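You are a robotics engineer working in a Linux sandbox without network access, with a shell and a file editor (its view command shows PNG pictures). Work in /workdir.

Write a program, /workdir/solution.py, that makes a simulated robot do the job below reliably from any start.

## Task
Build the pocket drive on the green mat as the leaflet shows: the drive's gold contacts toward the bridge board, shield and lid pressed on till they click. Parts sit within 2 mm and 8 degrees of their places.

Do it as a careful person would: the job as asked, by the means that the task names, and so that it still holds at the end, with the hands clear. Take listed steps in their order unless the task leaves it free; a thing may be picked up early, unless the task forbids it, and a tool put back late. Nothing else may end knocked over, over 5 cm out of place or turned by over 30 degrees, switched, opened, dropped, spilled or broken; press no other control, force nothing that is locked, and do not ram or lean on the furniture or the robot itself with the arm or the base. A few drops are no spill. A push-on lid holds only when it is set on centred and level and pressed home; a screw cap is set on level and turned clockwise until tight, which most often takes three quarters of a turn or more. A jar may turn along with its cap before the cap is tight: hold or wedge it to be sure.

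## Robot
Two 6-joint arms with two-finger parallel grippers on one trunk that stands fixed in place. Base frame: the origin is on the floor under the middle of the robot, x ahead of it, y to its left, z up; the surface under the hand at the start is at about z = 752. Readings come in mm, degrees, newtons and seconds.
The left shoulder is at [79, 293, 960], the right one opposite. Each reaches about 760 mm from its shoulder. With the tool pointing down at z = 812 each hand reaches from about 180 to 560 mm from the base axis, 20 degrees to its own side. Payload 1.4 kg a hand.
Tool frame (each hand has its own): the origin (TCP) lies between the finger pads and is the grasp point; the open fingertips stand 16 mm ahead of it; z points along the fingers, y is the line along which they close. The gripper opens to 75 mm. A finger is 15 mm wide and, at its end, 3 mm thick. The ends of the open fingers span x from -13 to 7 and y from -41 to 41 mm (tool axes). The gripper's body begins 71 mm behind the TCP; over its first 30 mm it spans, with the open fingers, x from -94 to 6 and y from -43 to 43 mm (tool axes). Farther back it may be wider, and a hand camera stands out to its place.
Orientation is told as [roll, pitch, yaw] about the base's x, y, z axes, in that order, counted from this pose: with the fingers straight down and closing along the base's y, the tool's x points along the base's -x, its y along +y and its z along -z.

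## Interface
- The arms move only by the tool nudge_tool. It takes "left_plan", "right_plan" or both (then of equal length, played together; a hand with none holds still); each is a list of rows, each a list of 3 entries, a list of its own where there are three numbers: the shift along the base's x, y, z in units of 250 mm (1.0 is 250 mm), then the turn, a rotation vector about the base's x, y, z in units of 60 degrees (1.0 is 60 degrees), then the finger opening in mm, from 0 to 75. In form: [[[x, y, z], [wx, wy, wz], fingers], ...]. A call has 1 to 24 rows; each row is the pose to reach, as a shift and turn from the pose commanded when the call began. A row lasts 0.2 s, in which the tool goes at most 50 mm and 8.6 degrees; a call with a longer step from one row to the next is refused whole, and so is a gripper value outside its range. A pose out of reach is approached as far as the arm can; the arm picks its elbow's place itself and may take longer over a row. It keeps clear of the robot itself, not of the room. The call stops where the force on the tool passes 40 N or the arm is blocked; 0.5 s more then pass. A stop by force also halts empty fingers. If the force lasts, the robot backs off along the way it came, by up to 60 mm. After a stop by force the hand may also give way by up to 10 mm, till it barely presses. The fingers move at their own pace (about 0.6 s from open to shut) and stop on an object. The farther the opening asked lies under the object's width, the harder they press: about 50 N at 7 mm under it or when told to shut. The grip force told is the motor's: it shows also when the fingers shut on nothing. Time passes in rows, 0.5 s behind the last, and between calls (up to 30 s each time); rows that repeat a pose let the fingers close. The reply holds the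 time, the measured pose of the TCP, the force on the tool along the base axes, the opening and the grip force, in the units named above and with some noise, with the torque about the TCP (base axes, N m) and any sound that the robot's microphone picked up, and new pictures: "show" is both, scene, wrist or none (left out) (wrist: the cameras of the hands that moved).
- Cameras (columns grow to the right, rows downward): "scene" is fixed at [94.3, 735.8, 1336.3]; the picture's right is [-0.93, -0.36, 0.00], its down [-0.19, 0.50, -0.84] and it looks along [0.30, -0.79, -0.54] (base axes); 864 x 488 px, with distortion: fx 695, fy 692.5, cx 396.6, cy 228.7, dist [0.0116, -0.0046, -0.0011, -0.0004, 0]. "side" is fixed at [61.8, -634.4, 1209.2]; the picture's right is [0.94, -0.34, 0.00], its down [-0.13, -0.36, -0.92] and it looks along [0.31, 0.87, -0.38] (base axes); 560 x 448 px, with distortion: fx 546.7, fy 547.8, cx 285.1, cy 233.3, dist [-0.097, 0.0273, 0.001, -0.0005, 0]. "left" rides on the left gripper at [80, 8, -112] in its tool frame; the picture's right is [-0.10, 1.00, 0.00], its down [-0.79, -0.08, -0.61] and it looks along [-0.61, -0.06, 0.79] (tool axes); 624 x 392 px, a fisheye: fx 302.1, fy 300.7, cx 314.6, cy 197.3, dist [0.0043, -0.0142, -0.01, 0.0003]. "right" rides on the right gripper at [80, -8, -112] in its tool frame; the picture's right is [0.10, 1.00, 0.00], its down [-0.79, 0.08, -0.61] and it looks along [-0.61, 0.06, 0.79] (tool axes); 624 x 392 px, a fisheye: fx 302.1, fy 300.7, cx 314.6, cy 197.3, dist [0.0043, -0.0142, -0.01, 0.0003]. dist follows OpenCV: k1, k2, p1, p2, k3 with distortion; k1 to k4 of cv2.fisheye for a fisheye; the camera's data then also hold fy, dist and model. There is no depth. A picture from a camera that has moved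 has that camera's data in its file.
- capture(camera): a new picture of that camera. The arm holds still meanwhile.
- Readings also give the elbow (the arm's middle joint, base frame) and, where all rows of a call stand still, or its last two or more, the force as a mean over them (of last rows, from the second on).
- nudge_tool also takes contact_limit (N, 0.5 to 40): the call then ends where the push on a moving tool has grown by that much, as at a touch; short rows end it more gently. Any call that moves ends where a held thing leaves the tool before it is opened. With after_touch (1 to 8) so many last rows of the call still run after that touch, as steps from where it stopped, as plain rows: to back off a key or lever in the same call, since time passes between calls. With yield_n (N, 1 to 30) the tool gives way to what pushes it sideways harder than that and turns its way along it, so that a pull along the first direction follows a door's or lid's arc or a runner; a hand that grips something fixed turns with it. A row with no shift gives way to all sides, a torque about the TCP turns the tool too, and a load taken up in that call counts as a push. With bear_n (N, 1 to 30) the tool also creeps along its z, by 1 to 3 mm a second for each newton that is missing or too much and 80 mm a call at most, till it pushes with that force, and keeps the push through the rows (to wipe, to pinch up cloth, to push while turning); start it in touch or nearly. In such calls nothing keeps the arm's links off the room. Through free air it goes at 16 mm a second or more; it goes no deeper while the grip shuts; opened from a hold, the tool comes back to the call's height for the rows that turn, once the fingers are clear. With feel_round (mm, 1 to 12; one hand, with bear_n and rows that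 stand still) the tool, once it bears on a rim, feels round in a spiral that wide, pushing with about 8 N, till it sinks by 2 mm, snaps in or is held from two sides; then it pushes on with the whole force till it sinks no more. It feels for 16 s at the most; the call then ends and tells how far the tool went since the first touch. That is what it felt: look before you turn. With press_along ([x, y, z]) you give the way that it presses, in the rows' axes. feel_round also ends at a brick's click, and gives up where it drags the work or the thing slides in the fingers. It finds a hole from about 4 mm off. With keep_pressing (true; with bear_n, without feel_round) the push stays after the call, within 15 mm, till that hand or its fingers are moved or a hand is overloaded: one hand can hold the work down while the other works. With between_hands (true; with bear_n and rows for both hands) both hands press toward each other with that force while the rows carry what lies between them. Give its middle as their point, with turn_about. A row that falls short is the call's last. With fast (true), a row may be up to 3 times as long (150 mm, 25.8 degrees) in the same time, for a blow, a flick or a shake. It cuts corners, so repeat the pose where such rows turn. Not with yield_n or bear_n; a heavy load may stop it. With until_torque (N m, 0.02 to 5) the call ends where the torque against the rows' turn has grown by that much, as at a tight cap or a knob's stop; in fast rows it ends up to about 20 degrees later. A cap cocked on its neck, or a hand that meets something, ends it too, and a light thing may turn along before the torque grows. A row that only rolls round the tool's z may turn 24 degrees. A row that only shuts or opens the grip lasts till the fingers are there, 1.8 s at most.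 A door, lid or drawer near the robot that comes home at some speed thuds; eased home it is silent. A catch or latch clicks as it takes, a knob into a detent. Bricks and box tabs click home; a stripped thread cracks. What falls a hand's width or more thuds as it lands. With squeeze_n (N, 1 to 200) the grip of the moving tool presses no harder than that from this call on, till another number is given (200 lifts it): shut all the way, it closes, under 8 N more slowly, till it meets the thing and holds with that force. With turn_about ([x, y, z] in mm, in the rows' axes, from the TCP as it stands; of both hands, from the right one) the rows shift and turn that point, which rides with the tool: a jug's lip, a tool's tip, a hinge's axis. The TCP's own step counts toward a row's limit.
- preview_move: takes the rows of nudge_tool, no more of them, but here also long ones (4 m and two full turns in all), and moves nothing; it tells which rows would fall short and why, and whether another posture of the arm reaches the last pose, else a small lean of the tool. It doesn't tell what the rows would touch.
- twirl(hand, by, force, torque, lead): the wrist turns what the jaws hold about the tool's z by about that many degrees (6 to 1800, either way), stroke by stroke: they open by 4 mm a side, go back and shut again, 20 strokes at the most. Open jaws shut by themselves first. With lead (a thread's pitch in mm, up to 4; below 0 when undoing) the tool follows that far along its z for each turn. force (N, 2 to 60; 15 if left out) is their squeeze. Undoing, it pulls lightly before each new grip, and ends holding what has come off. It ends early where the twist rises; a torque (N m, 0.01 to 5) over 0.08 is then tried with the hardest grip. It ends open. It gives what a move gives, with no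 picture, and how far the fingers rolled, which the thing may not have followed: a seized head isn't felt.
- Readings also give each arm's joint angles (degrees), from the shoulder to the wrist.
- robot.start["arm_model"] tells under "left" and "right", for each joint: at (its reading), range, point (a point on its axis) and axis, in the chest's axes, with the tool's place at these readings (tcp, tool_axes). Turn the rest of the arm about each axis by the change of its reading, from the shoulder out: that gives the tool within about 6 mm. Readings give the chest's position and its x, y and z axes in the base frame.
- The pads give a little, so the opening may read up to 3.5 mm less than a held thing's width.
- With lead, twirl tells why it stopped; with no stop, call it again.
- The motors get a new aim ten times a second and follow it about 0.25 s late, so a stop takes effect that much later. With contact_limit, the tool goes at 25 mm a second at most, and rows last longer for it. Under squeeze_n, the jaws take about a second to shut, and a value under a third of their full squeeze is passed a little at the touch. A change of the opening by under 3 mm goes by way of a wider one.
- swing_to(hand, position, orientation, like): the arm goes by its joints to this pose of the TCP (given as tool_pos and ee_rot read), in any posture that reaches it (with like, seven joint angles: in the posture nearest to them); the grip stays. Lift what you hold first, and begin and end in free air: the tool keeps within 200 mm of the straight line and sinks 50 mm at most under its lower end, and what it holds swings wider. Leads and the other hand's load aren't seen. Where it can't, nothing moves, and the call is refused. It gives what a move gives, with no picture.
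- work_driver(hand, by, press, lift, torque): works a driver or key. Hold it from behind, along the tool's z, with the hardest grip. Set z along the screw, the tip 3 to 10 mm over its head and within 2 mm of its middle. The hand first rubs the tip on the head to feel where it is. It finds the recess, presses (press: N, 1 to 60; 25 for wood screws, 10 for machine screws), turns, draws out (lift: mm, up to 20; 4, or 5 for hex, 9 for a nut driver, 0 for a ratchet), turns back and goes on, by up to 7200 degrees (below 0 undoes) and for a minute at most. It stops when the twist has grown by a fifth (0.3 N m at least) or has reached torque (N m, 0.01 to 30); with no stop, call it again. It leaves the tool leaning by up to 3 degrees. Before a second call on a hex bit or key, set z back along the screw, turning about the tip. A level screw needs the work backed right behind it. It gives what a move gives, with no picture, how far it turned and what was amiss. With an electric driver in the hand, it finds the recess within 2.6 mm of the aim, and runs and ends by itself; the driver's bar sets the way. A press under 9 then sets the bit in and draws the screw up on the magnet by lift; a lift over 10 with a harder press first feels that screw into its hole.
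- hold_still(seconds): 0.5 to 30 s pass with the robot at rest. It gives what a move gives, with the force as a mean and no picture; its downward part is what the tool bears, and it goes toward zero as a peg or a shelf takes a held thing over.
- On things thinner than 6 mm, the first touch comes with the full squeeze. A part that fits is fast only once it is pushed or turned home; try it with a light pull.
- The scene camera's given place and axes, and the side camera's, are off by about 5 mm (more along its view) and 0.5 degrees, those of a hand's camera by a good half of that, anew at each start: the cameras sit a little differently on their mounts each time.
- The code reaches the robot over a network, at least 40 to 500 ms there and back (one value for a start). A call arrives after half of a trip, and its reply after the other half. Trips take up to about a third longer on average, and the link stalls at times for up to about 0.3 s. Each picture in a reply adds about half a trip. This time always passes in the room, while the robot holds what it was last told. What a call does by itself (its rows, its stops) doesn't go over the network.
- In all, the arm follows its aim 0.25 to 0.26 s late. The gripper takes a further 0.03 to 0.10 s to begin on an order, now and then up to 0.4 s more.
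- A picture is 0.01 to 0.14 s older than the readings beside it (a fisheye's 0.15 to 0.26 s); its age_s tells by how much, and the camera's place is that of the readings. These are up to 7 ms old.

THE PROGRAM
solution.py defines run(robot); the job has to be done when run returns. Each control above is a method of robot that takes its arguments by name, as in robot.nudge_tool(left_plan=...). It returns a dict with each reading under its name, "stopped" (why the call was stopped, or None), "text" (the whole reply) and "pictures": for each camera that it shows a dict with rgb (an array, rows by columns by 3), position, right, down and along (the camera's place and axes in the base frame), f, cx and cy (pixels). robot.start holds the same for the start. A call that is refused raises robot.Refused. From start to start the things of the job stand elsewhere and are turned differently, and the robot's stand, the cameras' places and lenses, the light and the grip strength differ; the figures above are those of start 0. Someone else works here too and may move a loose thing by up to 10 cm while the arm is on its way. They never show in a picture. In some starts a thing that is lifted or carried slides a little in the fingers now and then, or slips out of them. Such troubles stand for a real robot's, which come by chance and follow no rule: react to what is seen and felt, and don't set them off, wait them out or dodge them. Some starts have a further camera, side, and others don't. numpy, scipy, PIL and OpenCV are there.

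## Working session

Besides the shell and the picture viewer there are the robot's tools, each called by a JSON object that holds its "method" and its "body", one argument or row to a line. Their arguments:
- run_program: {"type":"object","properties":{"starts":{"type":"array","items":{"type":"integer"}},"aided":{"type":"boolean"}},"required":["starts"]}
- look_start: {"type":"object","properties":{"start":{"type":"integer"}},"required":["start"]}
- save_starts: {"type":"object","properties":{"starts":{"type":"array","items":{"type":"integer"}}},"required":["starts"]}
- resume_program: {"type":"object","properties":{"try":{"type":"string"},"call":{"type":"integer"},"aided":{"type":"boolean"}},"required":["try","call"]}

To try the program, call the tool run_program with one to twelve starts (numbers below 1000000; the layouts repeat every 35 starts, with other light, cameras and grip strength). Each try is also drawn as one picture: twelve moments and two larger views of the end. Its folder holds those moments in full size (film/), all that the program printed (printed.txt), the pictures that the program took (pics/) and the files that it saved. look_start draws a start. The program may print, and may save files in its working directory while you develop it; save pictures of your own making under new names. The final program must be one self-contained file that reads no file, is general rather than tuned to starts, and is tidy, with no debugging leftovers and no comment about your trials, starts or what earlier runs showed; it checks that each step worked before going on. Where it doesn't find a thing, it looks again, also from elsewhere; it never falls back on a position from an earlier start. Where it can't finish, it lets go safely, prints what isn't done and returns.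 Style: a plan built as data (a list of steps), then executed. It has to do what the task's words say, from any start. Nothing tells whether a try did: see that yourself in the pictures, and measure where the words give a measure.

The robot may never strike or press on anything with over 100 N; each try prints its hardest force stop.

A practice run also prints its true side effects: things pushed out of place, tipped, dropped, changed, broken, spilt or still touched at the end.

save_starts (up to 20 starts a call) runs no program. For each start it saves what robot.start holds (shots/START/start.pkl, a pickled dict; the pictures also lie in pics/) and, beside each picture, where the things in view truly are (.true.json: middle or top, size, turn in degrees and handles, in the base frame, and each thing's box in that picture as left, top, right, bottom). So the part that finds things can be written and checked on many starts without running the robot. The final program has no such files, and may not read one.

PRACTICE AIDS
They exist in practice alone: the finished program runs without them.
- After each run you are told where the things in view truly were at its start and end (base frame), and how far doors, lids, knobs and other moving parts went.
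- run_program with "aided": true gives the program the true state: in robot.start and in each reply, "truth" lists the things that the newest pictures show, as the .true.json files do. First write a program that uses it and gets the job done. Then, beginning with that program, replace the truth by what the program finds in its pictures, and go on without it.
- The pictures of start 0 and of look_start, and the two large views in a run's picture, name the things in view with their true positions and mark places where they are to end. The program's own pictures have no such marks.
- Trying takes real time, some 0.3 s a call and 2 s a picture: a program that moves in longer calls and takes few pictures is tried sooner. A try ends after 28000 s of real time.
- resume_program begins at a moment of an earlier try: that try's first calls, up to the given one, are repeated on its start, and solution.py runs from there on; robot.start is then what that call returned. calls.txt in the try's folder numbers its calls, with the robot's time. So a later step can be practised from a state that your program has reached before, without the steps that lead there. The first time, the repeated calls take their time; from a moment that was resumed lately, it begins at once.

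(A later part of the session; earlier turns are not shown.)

```bash
cd /workdir && cat src/c_parts.py src/d_arm.py | cut -c1-200
```

```text
# ---------------------------------------------------------------- the parts (origin: middle of the foot, +x: board end)

TABLE = 752.0
ON_REST = TABLE + 14.0
FLOOR = 2.3
POCKETS = [flat(24.0, 23.0, FLOOR, 0), flat(-46.0, 23.0, FLOOR, 90),
           flat(-46.0, -23.0, FLOOR, 180), flat(24.0, -23.0, FLOOR, 270)]


def decal(name, outline, height):
    return Block(name, outline, height + 0.01, height + 0.01)


def case_blocks():
    outline = rect(-55, 55, -32, 32, 3.2)
    blocks = [Block("grey floor", outline, 0, FLOOR),
              Block("grey rim", outline, FLOOR, 5.9, hole=rect(-53.2, 53.2, -30.2, 30.2, 1.4))]
    for s in (1, -1):
        fences = [rect(x0, x1, s * 15.0, s * 15.8) for x0, x1 in ((-53.2, -38.0), (16.0, 32.0))]
        fences += [rect(x, x + 0.8, s * 15.8, s * 30.2) for x in (-38.8, 16.0, 31.2)]
        blocks += [Block("grey fence", fence, FLOOR, 4.2) for fence in fences]
        blocks += [Block("grey boss", disc(42.35, s * 19.5, 2.7), FLOOR, 4.2),
                   Block("grey pin", disc(42.35, s * 19.5, 1.25), 4.2, 8.3),
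                   Block("grey post", disc(50.7, s * 27.7, 2.15), FLOOR, 11.5, top=disc(50.7, s * 27.7, 1.5))]
    return blocks


def finger_blocks(opening, body=False):
    """Both fingers in the hand's frame: origin between their ends, z up along them, x away from the camera."""
    levels = [(1.3, -5.3, 4.8, 0, 2.3), (2.3, -5.9, 6.7, 0, 2.7), (26.5, -4.8, 26.9, 0.6, 7.5), (59.3, -5.1, 49, 2.1, 20.7)]
    levels += [(88, -6, 70, 0, 36)] * body
    blocks = []
    for s in (1, -1):
        cuts = [np.array([(back, inner / 2 + min(outer, 3)), (front, outer), (front, inner), (back, inner / 2)])
                for _, front, back, inner, outer in levels]
        cuts = [((cut + (0, opening / 2)) * (1, s))[::s] for cut in cuts]
        blocks += [Block("finger", cuts[i], levels[i][0], levels[i + 1][0], top=cuts[i + 1])
                   for i in range(len(cuts) - 1)]
    return blocks + [Block("finger body", rect(-8, 110, -75, 75), 85, 88)] * body


@dataclass
class Hold:
    """A hand pose in a part's frame and the width between the fingers there.

    Only a `firm` hold serves for fitting. The hand may lean by `pitch`, and its fingertips may then sink by `sink`.
    """
    pose: np.ndarray
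    width: float
    cost: float = 0.0
    firm: bool = True
    pitch: float = 40.0
    sink: float = 0.0


@dataclass(eq=False)
class Kind:
    """A sort of part, or one of the wrong ways in which such a part may lie (`sort` is that part, `up` its top side).

    `half` is half its length and width, and its height. `marks` are the (colour, weight, x0, x1, y0, y1) that give it
    away from above, at height `face`. `misfit` is the most that a fit of its shape may leave unexplained.
    """
    name: str
    shape: Shape
    half: tuple
    face: float
    marks: list
    holds: list
    misfit: float = 0.48
    period: int = 360
    sort: "Kind" = None
    up: tuple = (0, 0, 1)
    weight_at: tuple = None

    def __post_init__(self):
        self.sort = self.sort or self

    @property
    def big(self):
        return self.half[0] > 30

    @property
    def radius(self):
        return math.hypot(*self.half[:2])


def border(colour, weight, x, y, gap=3, width=4):
    """Marks on a frame round a part."""
    return [(colour, weight / 4, *box) for s in (1, -1) for box in (
        (-x, x, s * (y + gap), s * (y + gap + width)), (s * (x + gap), s * (x + gap + width), -y, y))]


def across(height, width):
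    return [Hold(flat(0, 0, height, yaw), width) for yaw in (0, 180)]


def loose_holds(half, toward):
    """Holds across a small part, off its middle toward the walls that the fingers have to meet."""
    x, y = 3.5 * np.asarray(toward[:2])
    return [Hold(flat(x * (yaw % 180 == 0), y * (yaw % 180 != 0), half[2] / 2 - 1, yaw), 2 * half[yaw % 180 == 0],
                 cost=2.0, firm=False, pitch=48.0, sink=max(0.0, half[2] / 2 - 3.5)) for yaw in (0, 90, 180, 270)]


def lying(kind, blocks, turn, toward=(0, 0, 0)):
    """The part made of these blocks, tipped over by a rotation of quarter turns."""
    R = rot(turn).round()
    boxes = [np.sort(np.array([(*b.outline.min(0), b.z0), (*b.outline.max(0), b.z1)]) @ R.T, 0) for b in blocks]
    low, high = np.min(boxes, (0, 1)), np.max(boxes, (0, 1))
    boxes = np.array(boxes) - (*(low + high)[:2] / 2, low[2])
    shape = Shape([Block(b.name, rect(*box[:, 0], *box[:, 1]), *box[:, 2]) for b, box in zip(blocks, boxes)])
    half = tuple((high - low) / (2, 2, 1))
    return Kind(kind.name, shape, half, kind.face, kind.marks, loose_holds(half, R @ toward), kind.misfit,
                sort=kind, up=tuple(R[:, 2]), weight_at=np.average(boxes.mean(1), 0, np.ptp(boxes, axis=1).prod(1)))


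CASE = Kind("case", Shape(case_blocks()), (55, 32, 12), 5,
            [("pale", 1.0, -52, 52, -29, 29), *border("pale", -1.0, 55, 32), ("blue", -1.0, -52, 52, -29, 29)],
            across(1.5, 64) + [Hold(flat(x, 0, 2.9, yaw), 1.8, cost=12.0) for x in (54.1, -54.1) for yaw in (90, 270)])
BOARD = Kind("bridge board", Shape([
    Block("green plate", rect(-9, 9, -23, 23), 0, 2.0),
    Block("steel socket", rect(-2.45, 10.25, -13.9, -1.75), 2.0, 8.9),
    Block("black chip", rect(-5.8, 5.5, 2.7, 13.6), 2.0, 4.0),
    Block("cream strip", rect(-9.15, -7.05, -13.1, 12.95), 2.0, 3.4),
    decal("hole left", disc(0, 19.5, 1.95), 2.0), decal("hole right", disc(0, -19.5, 1.95), 2.0)]), (10, 23, 8.9), 4,
    [("green", 0.2, -8, 8, 16, 22), ("green", 0.2, -8, 8, -22, -17), ("pale", 0.4, 0, 8, -12, -4),
     ("dark", 0.2, -3, 3, 5, 11), ("pale", 0.2, -9, -7, -12, 12), *border("pale", -2.0, 10, 23, 5)],
    [Hold(flat(3.9, -7.8, 4.8 if yaw % 180 else 5.4, yaw), 12.7 if yaw % 180 else 12.15) for yaw in (0, 90, 180, 270)])
SHIELD = Kind("chip shield", Shape([Block("brass can", rect(-7.1, 7.1, -7.1, 7.1, 1.4), 0, 6.4)]), (7.1, 7.1, 6.4), 5,
              [("warm", 1.0, -5, 5, -5, 5), *border("warm", -3.0, 7, 7, 6)],
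              [Hold(flat(0, 0, 2.6, yaw), 14.2) for yaw in (0, 90, 180, 270)], misfit=0.56, period=90)
BUMPER = Kind("bumper", Shape([
    Block("rubber floor", rect(-6.5, 6.5, -6.5, 6.5), 0, 2.8),
    Block("rubber wall", rect(4.45, 6.5, -6.5, 6.5), 2.8, 11.8),
    Block("rubber wall", rect(-6.5, 4.45, 4.45, 6.5), 2.8, 11.8)]), (6.5, 6.5, 11.8), 5,
    [("blue", 1.0, -4, 4, -4, 4), *border("blue", -3.0, 7, 7, 9)],
    [Hold(flat(x, y, 6.6, yaw), 2.05, cost, pitch=8) for x, y, yaw, cost in (
        (5.5, -3.8, 270, 0.0), (-3.8, 5.5, 180, 0.0), (5.5, -7.8, 90, 1.2), (-7.8, 5.5, 0, 1.2))]
    + loose_holds((6.5, 6.5, 11.8), (1, 1)), misfit=0.56)
DRIVE = Kind("drive", Shape([
    Block("steel body", rect(-39, 39, -26.85, 26.85, 1.6), 0, 7.9),
    decal("paper label", rect(-35.4, 17.9, -24, 24), 7.9), decal("blue band", rect(17.9, 27.1, -24, 24), 7.9),
    decal("gold contacts", rect(33.8, 38.9, -18.75, 18.75), 7.9)]), (39, 27, 7.9), 7.9,
    [("pale", 0.5, -33, 15, -22, 22), ("blue", 0.5, 20, 25, -22, 22), ("warm", 0.25, 35, 38, -17, 17),
     ("blue", -1.0, -33, 15, -22, 22), *border("pale", -0.3, 39, 27)],
    across(2.8, 53.7))
LID = Kind("lid", Shape([
    Block("dark shell", rect(-55, 55, -31.8, 31.8, 2.8), 0, 11.8, top=rect(-54.7, 54.7, -31.5, 31.5, 2.8)),
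    decal("orange stripe", rect(41.75, 50.85, -28, 28), 11.8)]), (55, 32, 11.8), 11.8,
    [("dark", 0.5, -52, 38, -29, 29), ("warm", 0.6, 44, 49, -26, 26), ("warm", -1.0, -52, 38, -29, 29),
     *border("dark", -0.2, 55, 32, 8)],
    across(4.0, 63.6))

ROUND_STRIPE = flat(92.6, 0, 0, 180)
INSIDE = Shape([decal("floor", rect(-50, 50, -27, 27), FLOOR)])
HOLLOW_CAN = [Block("brass roof", rect(-7.1, 7.1, -7.1, 7.1), 5.6, 6.4)] + [
    Block("brass wall", rect(-7.1, 7.1, 6.3, 7.1), 0, 5.6).at(flat(0, 0, 0, yaw)) for yaw in (0, 90, 180, 270)]

# The ways in which a part that fell may come to lie.
LIES = {CASE: [CASE], DRIVE: [DRIVE], LID: [LID],
        BOARD: [BOARD] + [lying(BOARD, BOARD.shape.blocks[:4], (0, angle, 0)) for angle in (90, 180)],
        SHIELD: [SHIELD] + [lying(SHIELD, HOLLOW_CAN, (0, angle, 0)) for angle in (90, 180)],
        BUMPER: [BUMPER] + [lying(BUMPER, BUMPER.shape.blocks, turn, (1, 1, -1))
                            for turn in ((0, 90, 0), (-90, 0, 0), (0, -90, 0), (90, 0, 0), (0, 180, 0))]}

# Where each sort of part may sit in the case, and how far above its seat it first meets what guides it.
SEATS = {BOARD: [flat(42.35, 0, 4.2)], SHIELD: [flat(42.2, 8.15, 6.2, yaw) for yaw in (0, 90, 180, 270)],
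         BUMPER: POCKETS, DRIVE: [flat(-11.0, 0, 5.1)], LID: [flat(0, 0, 5.9)]}
ENTRY = {BOARD: 4.4, SHIELD: 2.0, BUMPER: 1.9, DRIVE: 9.0, LID: 8.0}
COUNTS = {CASE: 1, LID: 1, DRIVE: 1, BOARD: 1, SHIELD: 1, BUMPER: 4}
# The black board on which the bridge board, shield and drive come: its place in the bridge board's frame, its half size.
TRAY = (flat(0, 20, TABLE - ON_REST), (52, 95, 4))
ON_TRAY = {DRIVE: flat(0, 70, 0), BOARD: flat(0, 0, 0), SHIELD: flat(0, -50, 0)}

TINTS = {"rubber": "blue", "blue": "blue", "brass": "warm", "orange": "warm", "green": "green", "dark": "plain",
         "steel": "plain"}
LOOKALIKES = {BUMPER: ("rubber", "blue"), SHIELD: ("brass", "gold", "orange")}


def colour_maps(rgb, gain):
    """How far each pixel belongs to each colour, from 0 to 1. `gain` brings the mat to its usual colour."""
    r, g, b = np.moveaxis(rgb.astype(np.float32) * gain, -1, 0)
    burnt = np.clip((rgb.min(-1) - 190.0) / 40, 0, 1)

    def ramp(value, low, high):
        return np.clip((value - low) / (high - low), 0, 1)

    maps = {"green": ramp((g - np.maximum(r, b)) / (g + 8), 0.08, 0.18) * (1 - burnt),
            "blue": ramp((b - g) / (b + 8), 0.10, 0.20) * ramp((b - r) / (b + 8), 0.25, 0.4),
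            "warm": ramp((r - b) / (r + 15), 0.28, 0.45) * ramp(r / (g + 1), 0.9, 1.0)}
    neutral = np.clip(1 - sum(maps.values()), 0, 1)
    light = ramp((r + g + b) / 3, 75, 110)
    return {**maps, "plain": neutral, "pale": neutral * light, "dark": neutral * (1 - light)}


def mat_gain(rgb):
    """Channel gains that undo a camera's exposure and colour cast, judged by the mat; None if little of it shows."""
    pixels = rgb[::4, ::4].reshape(-1, 3).astype(np.float32)
    r, g, b = pixels.T
    mat = pixels[(g > 1.22 * r) & (g > 1.08 * b) & (g > 35)]
    return np.array([70, 122, 88], np.float32) / np.median(mat, 0) if len(mat) > 0.04 * len(pixels) else None


def without_stripes(values, length):
    """A colour map without what runs on along x for so many cells, such as the edge of a neighbouring mat."""
    stripes = cv2.morphologyEx((values > 0.3).astype(np.uint8), cv2.MORPH_OPEN, np.ones((length, 1), np.uint8), borderValue=0)
    return values * (1 - cv2.dilate(stripes, np.ones((3, 3), np.uint8)))


class Plot:
    """A grid over the table."""

    def __init__(self, x0, x1, y0, y1, step):
        self.step, self.corner = step, np.array([x0, y0], float)
        self.xy = np.dstack(np.meshgrid(np.arange(x0, x1, step), np.arange(y0, y1, step), indexing="ij")).astype(float)

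    def paint(self, view, camera, height, gain, slant=65):
        """Colour maps of a picture laid onto the grid at that height, and which cells the picture shows."""
        points = np.dstack([self.xy, np.full(self.xy.shape[:2], height)])
        local = carry(inv(camera), points)
        pixels = view.project(local).astype(np.float32)
        shown = view.inside(pixels, 4) & (local[..., 2] > 0)
        shown &= camera[2, 3] - height > math.cos(math.radians(slant)) * norm(local, axis=-1)
        if view.hidden is not None:
            shown &= cv2.remap(view.hidden.astype(np.uint8), pixels, None, cv2.INTER_NEAREST) == 0
        maps = colour_maps(cv2.remap(view.rgb, pixels, None, cv2.INTER_LINEAR), gain)
        return {name: (values * shown).astype(np.float32) for name, values in maps.items()}, shown

    def search(self, maps, kind, count, alone=True):
        """The likeliest (score, x, y, yaw) of a kind of part; unless it lies `alone`, pale things may be next to it."""
        margin = int(80 / self.step)
        if kind is BUMPER:
            maps = {"blue": without_stripes(maps["blue"], int(20 / self.step) * 2 + 1)}
        padded = {name: np.pad(cv2.blur(values, (2, 2)) if kind.big else values, margin) for name, values in maps.items()}
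        rows, columns = self.xy.shape[:2]
        best, best_yaw = np.full((rows, columns), -9.0, np.float32), np.zeros((rows, columns))
        spots = []
        for colour, weight, x0, x1, y0, y1 in kind.marks:
            if not alone and kind is not CASE and colour == "pale" and weight < 0:
                continue
            pitch = 13 if kind.big else 4
            xs, ys = (np.linspace(a, b, int(abs(b - a) / pitch + 1.6)) if abs(b - a) > 0.4 * pitch else [(a + b) / 2]
                      for a, b in ((x0, x1), (y0, y1)))
            spots += [(colour, weight / (len(xs) * len(ys)), x, y) for x in xs for y in ys]
        for yaw in np.arange(0, {CASE: 180, BUMPER: 1, SHIELD: 1}.get(kind, 360), 7.5 if kind.big else 15):
            score = np.zeros((rows, columns), np.float32)
            cells = np.round(carry(flat(0, 0, 0, yaw), [(x, y, 0) for _, _, x, y in spots]) / self.step).astype(int)
            for (colour, weight, _, _), (i, j, _) in zip(spots, cells + margin):
                score += np.float32(weight) * padded[colour][i:i + rows, j:j + columns]
            best_yaw[score > best] = yaw
            best = np.maximum(best, score)
        found, best = [], cv2.GaussianBlur(best, (0, 0), 0.6 if kind.big else 1.0)
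        for _ in range(count):
            cell = np.unravel_index(best.argmax(), best.shape)
            found.append((float(best[cell]), *self.xy[cell], best_yaw[cell]))
            best[norm(self.xy - self.xy[cell], axis=-1) < max(14, 0.6 * kind.radius)] = -9
        return found


# ---------------------------------------------------------------- one arm

SHOULDER, UPPER_ARM, FOREARM, CRANK, WRIST_LINK = 20.0, 264.0, 252.24, 13.76, 74.0
WRIST = np.array([44.0, 0.0, 182.3])
TOOL = pose((0, 0, 16), np.diag([-1.0, 1.0, -1.0]))
LIMITS = np.array([[-100, 100], [-25, 118], [36, 170], [-88, 88], [30, 150], [-118, 118]], float)
LEAST_ELBOW = 32.0
# Points of the hand, and the least x at which they keep clear of the beam that carries the arms.
BEAM_GUARD = np.array([[44, 0, 230, 252], [-80, 0, 128, 136], [94, 0, 100, 200]], float)
CARRY_HEIGHT = TABLE + 44.0
WIND_UP = 5.0
EMPTY, PAD_GIVE = 0.35, 0.8

# What the readings may hide: joint zeros, sag that goes with posture, play, camera mount, and the arm's own mount.
ZERO, SAG, PLAY, MOUNT, BASE = (slice(i, i + 6) for i in range(0, 30, 6))
ERROR_SIGMAS = np.array([[0.8, 1.1, 1.0, 3.0, 2.5, 2.5], [0.4, 0.4, 0.4, 0.5, 0.4, 0.15], [0.13, 0.1, 0.07, 0.12, 0.14, 0.1],
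                         [3.0, 3.0, 3.0, 0.4, 0.4, 0.4], [2.5, 3.0, 3.5, 0.6, 0.7, 0.01]]).ravel()
WRIST_SAG = 0.9
MID_JOINTS = np.array([30.0, 35.0, 100.0, 45.0, 90.0, 0.0])
# The posture in which the readings tell the fingertips' place best.
HOME_JOINTS = np.array([3.0, 30.0, 100.0, 50.0, 90.0, 3.0])


class Trouble(Exception):
    """A step did not go as it should. Its weight tells how much of the patience it uses up."""
    weight = 1


class OutOfReach(Trouble):
    pass


class NotFound(Trouble):
    weight = 6


def turn_about(axis, degrees):
    """Rotation matrices about one axis, for any number of angles."""
    angle, (i, j) = np.radians(degrees), ((1, 2), (2, 0), (0, 1))[axis]
    turn = np.zeros((*np.shape(angle), 3, 3))
    turn[..., axis, axis] = 1
    turn[..., i, i] = turn[..., j, j] = np.cos(angle)
    turn[..., j, i], turn[..., i, j] = np.sin(angle), -np.sin(angle)
    return turn


def between(start, end, share):
    """A pose on the straight way from one pose to another."""
    turn = Rotation.from_matrix(end[:3, :3] @ start[:3, :3].T).as_rotvec(degrees=True)
    return pose(start[:3, 3] + share * (end[:3, 3] - start[:3, 3]), rot(share * turn) @ start[:3, :3])


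def apart(a, b):
    """Distance and angle between two poses."""
    return norm(a[:3, 3] - b[:3, 3]), norm(to_six(inv(a) @ b)[3:])


def off_beam(hands):
    return (hands[..., 0, :3] @ BEAM_GUARD[:, :3].T + hands[..., 0, 3:] - BEAM_GUARD[:, 3]).min(-1)


class Arm:
    """An arm, its camera and its gripper. `read` and `aim` are hand poses as the motors have them; `hand` is true."""

    def __init__(self, robot, name):
        self.robot, self.name, self.side = robot, name, 1 if name == "left" else -1
        self.base = np.array(robot.start["chest position"]).round() + (60, 300 * self.side, 0)
        self.home = pose(self.forward(HOME_JOINTS)[:3, 3])
        self.errors = np.zeros(len(ERROR_SIGMAS))
        self.errors[BASE] = (0, 0, 0, 0.25 * self.side, -0.6, 0)
        self.note(robot.start)
        self.aim, self.lag, self.lessons, self.opening = self.read, np.zeros(6), 0, 75.0
        self.mount = inv(self.read) @ View(robot.start["pictures"][name]).told
        self.tips = inv(self.mount)
        self.held, self.held_width, self.dropped_at, self.snapped, self.shortfalls = None, 0.0, None, False, []

    def note(self, reply):
        turn = Rotation.from_euler("xyz", reply[f"{self.name}_ee_rot"], degrees=True).as_matrix()
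        self.read = pose(reply[f"{self.name}_tool_pos"], turn) @ flat(0, 0, -16)
        self.joints = self.inverse(self.read)
        self.width, self.force = reply[f"{self.name}_gripper_width"], np.array(reply[f"{self.name}_force"])
        self.reply = reply

    def forward(self, joints):
        """Hand poses for any number of sets of joint angles."""
        q = np.moveaxis(joints, -1, 0)
        swing, pitch = turn_about(2, -self.side * q[0]), q[1] + q[2] + q[3]
        angles, links = np.radians(np.stack([q[1], q[1] + q[2] - CRANK, pitch], -1)), (UPPER_ARM, FOREARM, WRIST_LINK)
        hands = np.zeros((*np.shape(pitch), 4, 4))
        turn = hands[..., :3, :3] = (swing @ turn_about(1, pitch - 180) @ turn_about(0, self.side * (q[4] - 90))
                                     @ turn_about(2, self.side * q[5]))
        out, up = (SHOULDER + np.sin(angles) @ links)[..., None], (np.cos(angles) @ links)[..., None]
        hands[..., :3, 3], hands[..., 3, 3] = self.base + swing[..., 0] * out + swing[..., 2] * up - turn @ WRIST, 1
        return hands

    def inverse(self, hands):
        """Joint angles for any number of hand poses. Out of reach, the elbow's angle comes out too small."""
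        turn = hands[..., :3, :3]
        x, y, z = np.moveaxis(hands[..., :3, 3] + turn @ WRIST - self.base, -1, 0)
        swing = np.arctan2(y, x)
        c, s = np.cos(swing)[..., None], np.sin(swing)[..., None]
        out, sideways = c * turn[..., 0, :] + s * turn[..., 1, :], c * turn[..., 1, :] - s * turn[..., 0, :]
        pitch = np.arctan2(out[..., 2], turn[..., 2, 2]) + np.pi
        reach, z = np.hypot(x, y) - SHOULDER - WRIST_LINK * np.sin(pitch), z - WRIST_LINK * np.cos(pitch)
        bend = np.arccos(np.clip((reach ** 2 + z ** 2 - UPPER_ARM ** 2 - FOREARM ** 2) / (2 * UPPER_ARM * FOREARM), -1, 1))
        lift = np.arctan2(reach, z) - np.arctan2(FOREARM * np.sin(bend), UPPER_ARM + FOREARM * np.cos(bend))
        elbow = bend + math.radians(CRANK)
        return np.degrees(np.stack([-self.side * swing, lift, elbow, pitch - lift - elbow,
                                    np.pi / 2 - self.side * np.arcsin(np.clip(sideways[..., 2], -1, 1)),
                                    self.side * np.arctan2(sideways[..., 0], sideways[..., 1])], -1))

    @staticmethod
    def _slack(joints, errors):
        load = (joints - MID_JOINTS) / 60
        load[..., 3] = np.sin(np.radians(joints[..., 1:4].sum(-1)))
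        return errors[ZERO] + errors[PLAY] + load * (errors[SAG] + (0, 0, 0, WRIST_SAG, 0, 0))

    def error_covariance(self):
        mix = np.eye(len(ERROR_SIGMAS))
        mix[BASE, ZERO][:3] = (self.home - self.forward(HOME_JOINTS + np.eye(6)))[:, :3, 3].T
        return mix @ np.diag(ERROR_SIGMAS ** 2) @ mix.T

    def _footing(self, errors):
        return self.home @ from_six(errors[BASE]) @ inv(self.home)

    def camera_at(self, joints, errors):
        frame = self._footing(errors) @ self.forward(joints + self._slack(joints, errors))
        return frame @ self.mount @ from_six(errors[MOUNT])

    @property
    def camera(self):
        return self.camera_at(self.joints, self.errors)

    @property
    def hand(self):
        return self.camera @ self.tips

    def joints_for(self, hands):
        to_tips = self.mount @ from_six(self.errors[MOUNT]) @ self.tips
        true = self.inverse(inv(self._footing(self.errors)) @ hands @ inv(to_tips))
        return true - self._slack(true - self._slack(true, self.errors), self.errors)

    def room(self, hands):
        """How far true hand poses are from the arm's limits, in about degrees; below 0 they cannot be reached."""
        joints = self.joints_for(hands)
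        return np.minimum(np.minimum(joints - LIMITS[:, 0], LIMITS[:, 1] - joints).min(-1), off_beam(self.forward(joints)))

    def command_for(self, hand):
        """The aim at which the hand, on its way down, comes to rest in this true pose."""
        frame = self.forward(self.joints_for(hand))
        return pose(frame[:3, 3] - self.lag[:3], rot(-self.lag[3:]) @ frame[:3, :3])

    def miss(self):
        return np.r_[self.read[:3, 3] - self.aim[:3, 3], to_six(self.read @ inv(self.aim))[3:]]

    def line(self, start, end, rows=1, stride=40.0):
        distance, angle = apart(start, end)
        rows = max(rows, int(distance / stride) + 1, int(angle / 7) + 1)
        return [between(start, end, (i + 1) / rows) for i in range(rows)]

    def arc(self, start, end):
        """A way that swings round the shoulder and turns each wrist joint evenly, so that none meets its limit."""
        ends = self.inverse(np.array([start, end]))
        wrists = [carry(T, WRIST) - self.base for T in (start, end)]
        count = 12 + int(np.abs(ends[1] - ends[0]).max())
        way, least = [], [min(10.0, off_beam(T)) for T in (start, end)]
        for share in np.linspace(0, 1, count):
            frame = self.forward(ends[0] + share * (ends[1] - ends[0]))
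            wrist = carry(frame, WRIST) - self.base
            wrist[:2] *= np.interp(share, (0, 1), [norm(w[:2]) for w in wrists]) / norm(wrist[:2])
            frame[:2, 3] = (self.base + wrist - frame[:3, :3] @ WRIST)[:2]
            frame[2, 3] = np.interp(share, (0, 1), (start[2, 3], end[2, 3]))
            frame[0, 3] += max(0.0, np.interp(share, (0, 1), least) - off_beam(frame))
            way.append(frame)
        kept = [start]
        for this, following in zip(way[1:], way[2:]):
            distance, angle = apart(kept[-1], following)
            if distance > 42 or angle > 8:
                kept.append(this)
        return kept[1:] + [end]

    def drawn_in(self, aim):
        """The aim, as much nearer to the shoulder as it takes not to stretch the arm, which would upset its force sense."""
        inward = self.base[:2] - carry(aim, WRIST)[:2]
        for _ in range(60):
            if self.inverse(moved(aim, self.lag[:3]))[2] >= LEAST_ELBOW:
                break
            aim = moved(aim, (*inward / norm(inward), 0))
        return aim

    def rows(self, aims, openings):
        start = self.aim @ TOOL
        return [[((tool[:3, 3] - start[:3, 3]) / 250).tolist(), (to_six(tool @ inv(start))[3:] / 60).tolist(), float(gap)]
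                for tool, gap in zip((aim @ TOOL for aim in aims), openings)]

    def play(self, aims, opening=None, look=False, **options):
        """Sends the hand through these aims, with one opening for all or one each. Tells whether all were played."""
        openings = list(np.broadcast_to(self.opening if opening is None else opening, len(aims)))
        aims, openings = list(map(self.drawn_in, aims + aims[-1:] * look)), openings + openings[-1:] * look
        while aims:
            count = len(aims) if len(aims) <= 24 else min(24, len(aims) - 4)
            show = {"show": "wrist"} if look and count == len(aims) else {}
            before = self.hand[:3, 3]
            reply = self.robot.nudge_tool(**{f"{self.name}_plan": self.rows(aims[:count], openings[:count])},
                                          **show, **options)
            self.note(reply)
            for sound in re.findall(r"\b(snap|click|pop)", " ".join(re.findall(r"heard.*", reply["text"]))):
                self.snapped = sound != "pop"
            if "left the tool" in (reply["stopped"] or ""):
                back = before - self.hand[:3, 3]
                self.dropped_at = self.hand[:3, 3] + back * min(0.5, 50 / (norm(back) + 1))
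            trace_call(self, aims[count - 1], reply)
            self.aim, self.opening = aims[count - 1], openings[count - 1]
            if reply["stopped"] or "out of reach" in reply["text"]:
                self.aim, self.lag, self.lessons = self.read, np.zeros(6), 0
                return False
            aims, openings = aims[count:], openings[count:]
        return True

    def must_play(self, aims, opening=None, look=False, **options):
        if not self.play(aims, opening, look, **options):
            if self.reply["stopped"]:
                raise Trouble(f"the {self.name} arm stopped: {self.reply['stopped']}")
            self.shortfalls.append(aims[-1])
            raise OutOfReach(f"the {self.name} arm fell short of its aim")
        if self.held is not None and self.opening == 0 and (self.width < EMPTY or abs(self.width - self.held_width) > 1.2):
            raise Trouble(f"the {self.held.kind.name} slipped in the fingers")

    def learn_lag(self, touching=False):
        """Learns from the last way down how far from its aim the hand comes to rest."""
        if touching and self.pressing() > 5.0:
            return
        self.lessons = 1 if not touching and norm((self.miss() - self.lag)[:3]) > 6 else self.lessons + 1
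        gain = np.maximum(1 / self.lessons, (0.35, 0.35, 0.25, 0.5, 0.5, 0.5))
        self.lag += gain * (self.miss() - self.lag) * (np.array([1, 1, 0, 0, 0, 1]) if touching else 1)

    def way_down(self, above, goal):
        """A small swing aside, which takes up the play in the joints always the same way, and then briskly down."""
        out = above[:2, 3] - self.base[:2]
        aside = moved(above, np.array([-out[1], out[0], 0]) * self.side * WIND_UP / norm(out))
        return [aside] * 2 + [above] * 2 + self.line(above, goal, stride=11)

    def way_up(self, height):
        start = moved(self.aim, (0, 0, max(0.0, height - self.aim[2, 3])))
        return start, self.line(self.aim, start, rows=2, stride=25) if start[2, 3] > self.aim[2, 3] + 0.5 else []

    def travel(self, hand, opening=None, clearance=0.0):
        """Goes to a true hand pose and takes a picture. If the arm falls short on the way, it sets out once more."""
        try:
            self._go_over(hand, opening, clearance)
        except OutOfReach:
            self.shortfalls.pop()
            self._go_over(hand, opening, clearance)

    def _go_over(self, hand, opening, clearance):
        goal = self.command_for(hand)
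        start, rise = self.way_up(CARRY_HEIGHT + clearance + self.read[2, 3] - self.hand[2, 3])
        hops = [max(8.0, CARRY_HEIGHT + share * clearance - hand[2, 3]) for share in (1, 0.7, 0.4, 0)]
        hop = next((hop for hop in hops if self.room(moved(hand, (0, 0, hop))) > -2), hops[-1])
        down = self.way_down(moved(goal, (0, 0, hop)), goal)
        way = self.arc(start, down[0]) + down[1:]
        self.must_play(rise + way, [self.opening] * len(rise) + [self.opening if opening is None else opening] * len(way), True)
        self.lessons = min(self.lessons, 1)
        self.learn_lag()

    def drop_to(self, hand, hop, look=True):
        """Comes down to a true hand pose nearby, from `hop` above it."""
        goal = self.command_for(hand)
        start, rise = self.way_up(goal[2, 3] + hop)
        down = self.way_down(moved(goal, (0, 0, hop)), goal)
        over = self.line(start, moved(down[0], (0, 0, start[2, 3] - down[0][2, 3])), stride=25)
        self.must_play(rise + over + self.line(over[-1], down[0], stride=25) + down[2:], look=look)

    def settle(self, hand, hop, tolerance=0.9):
        """Comes down to a true hand pose in free air, and again until the readings show it within the tolerance."""
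        for attempt in range(5):
            self.drop_to(hand, hop, look=False)
            if self.pressing() > 3.5:
                raise Trouble(f"the {self.name} hand met something on its way down")
            self.learn_lag()
            off = np.abs(self.hand[:3, 3] - hand[:3, 3]).max()
            if off < tolerance * (1 + attempt / 4):
                return
        if off > 3.0:
            raise Trouble(f"the {self.name} hand does not come to rest where it should")

    def rise(self, height, opening=None, look=False):
        self.must_play(self.line(self.aim, moved(self.aim, (0, 0, height)), rows=2, stride=20), opening, look)

    def shift(self, down, look=False):
        self.must_play(self.line(self.aim, moved(self.aim, (0, 0, -down)), stride=6), look=look)

    def pressing(self):
        """How many mm the aim lies deeper than the hand would need in free air."""
        return self.miss()[2] - self.lag[2]

    def set_fingers(self, opening, **options):
        self.must_play([self.aim], opening, **options)

    def ease_open(self, opening):
        """Stops pressing before the fingers open, so that the hand does not sink when they do."""
        eased = moved(self.aim, (0, 0, np.clip(self.pressing() + 0.5, 0.0, 25.0)))
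        self.play([eased] * 4, [self.opening] * 3 + [opening])
```

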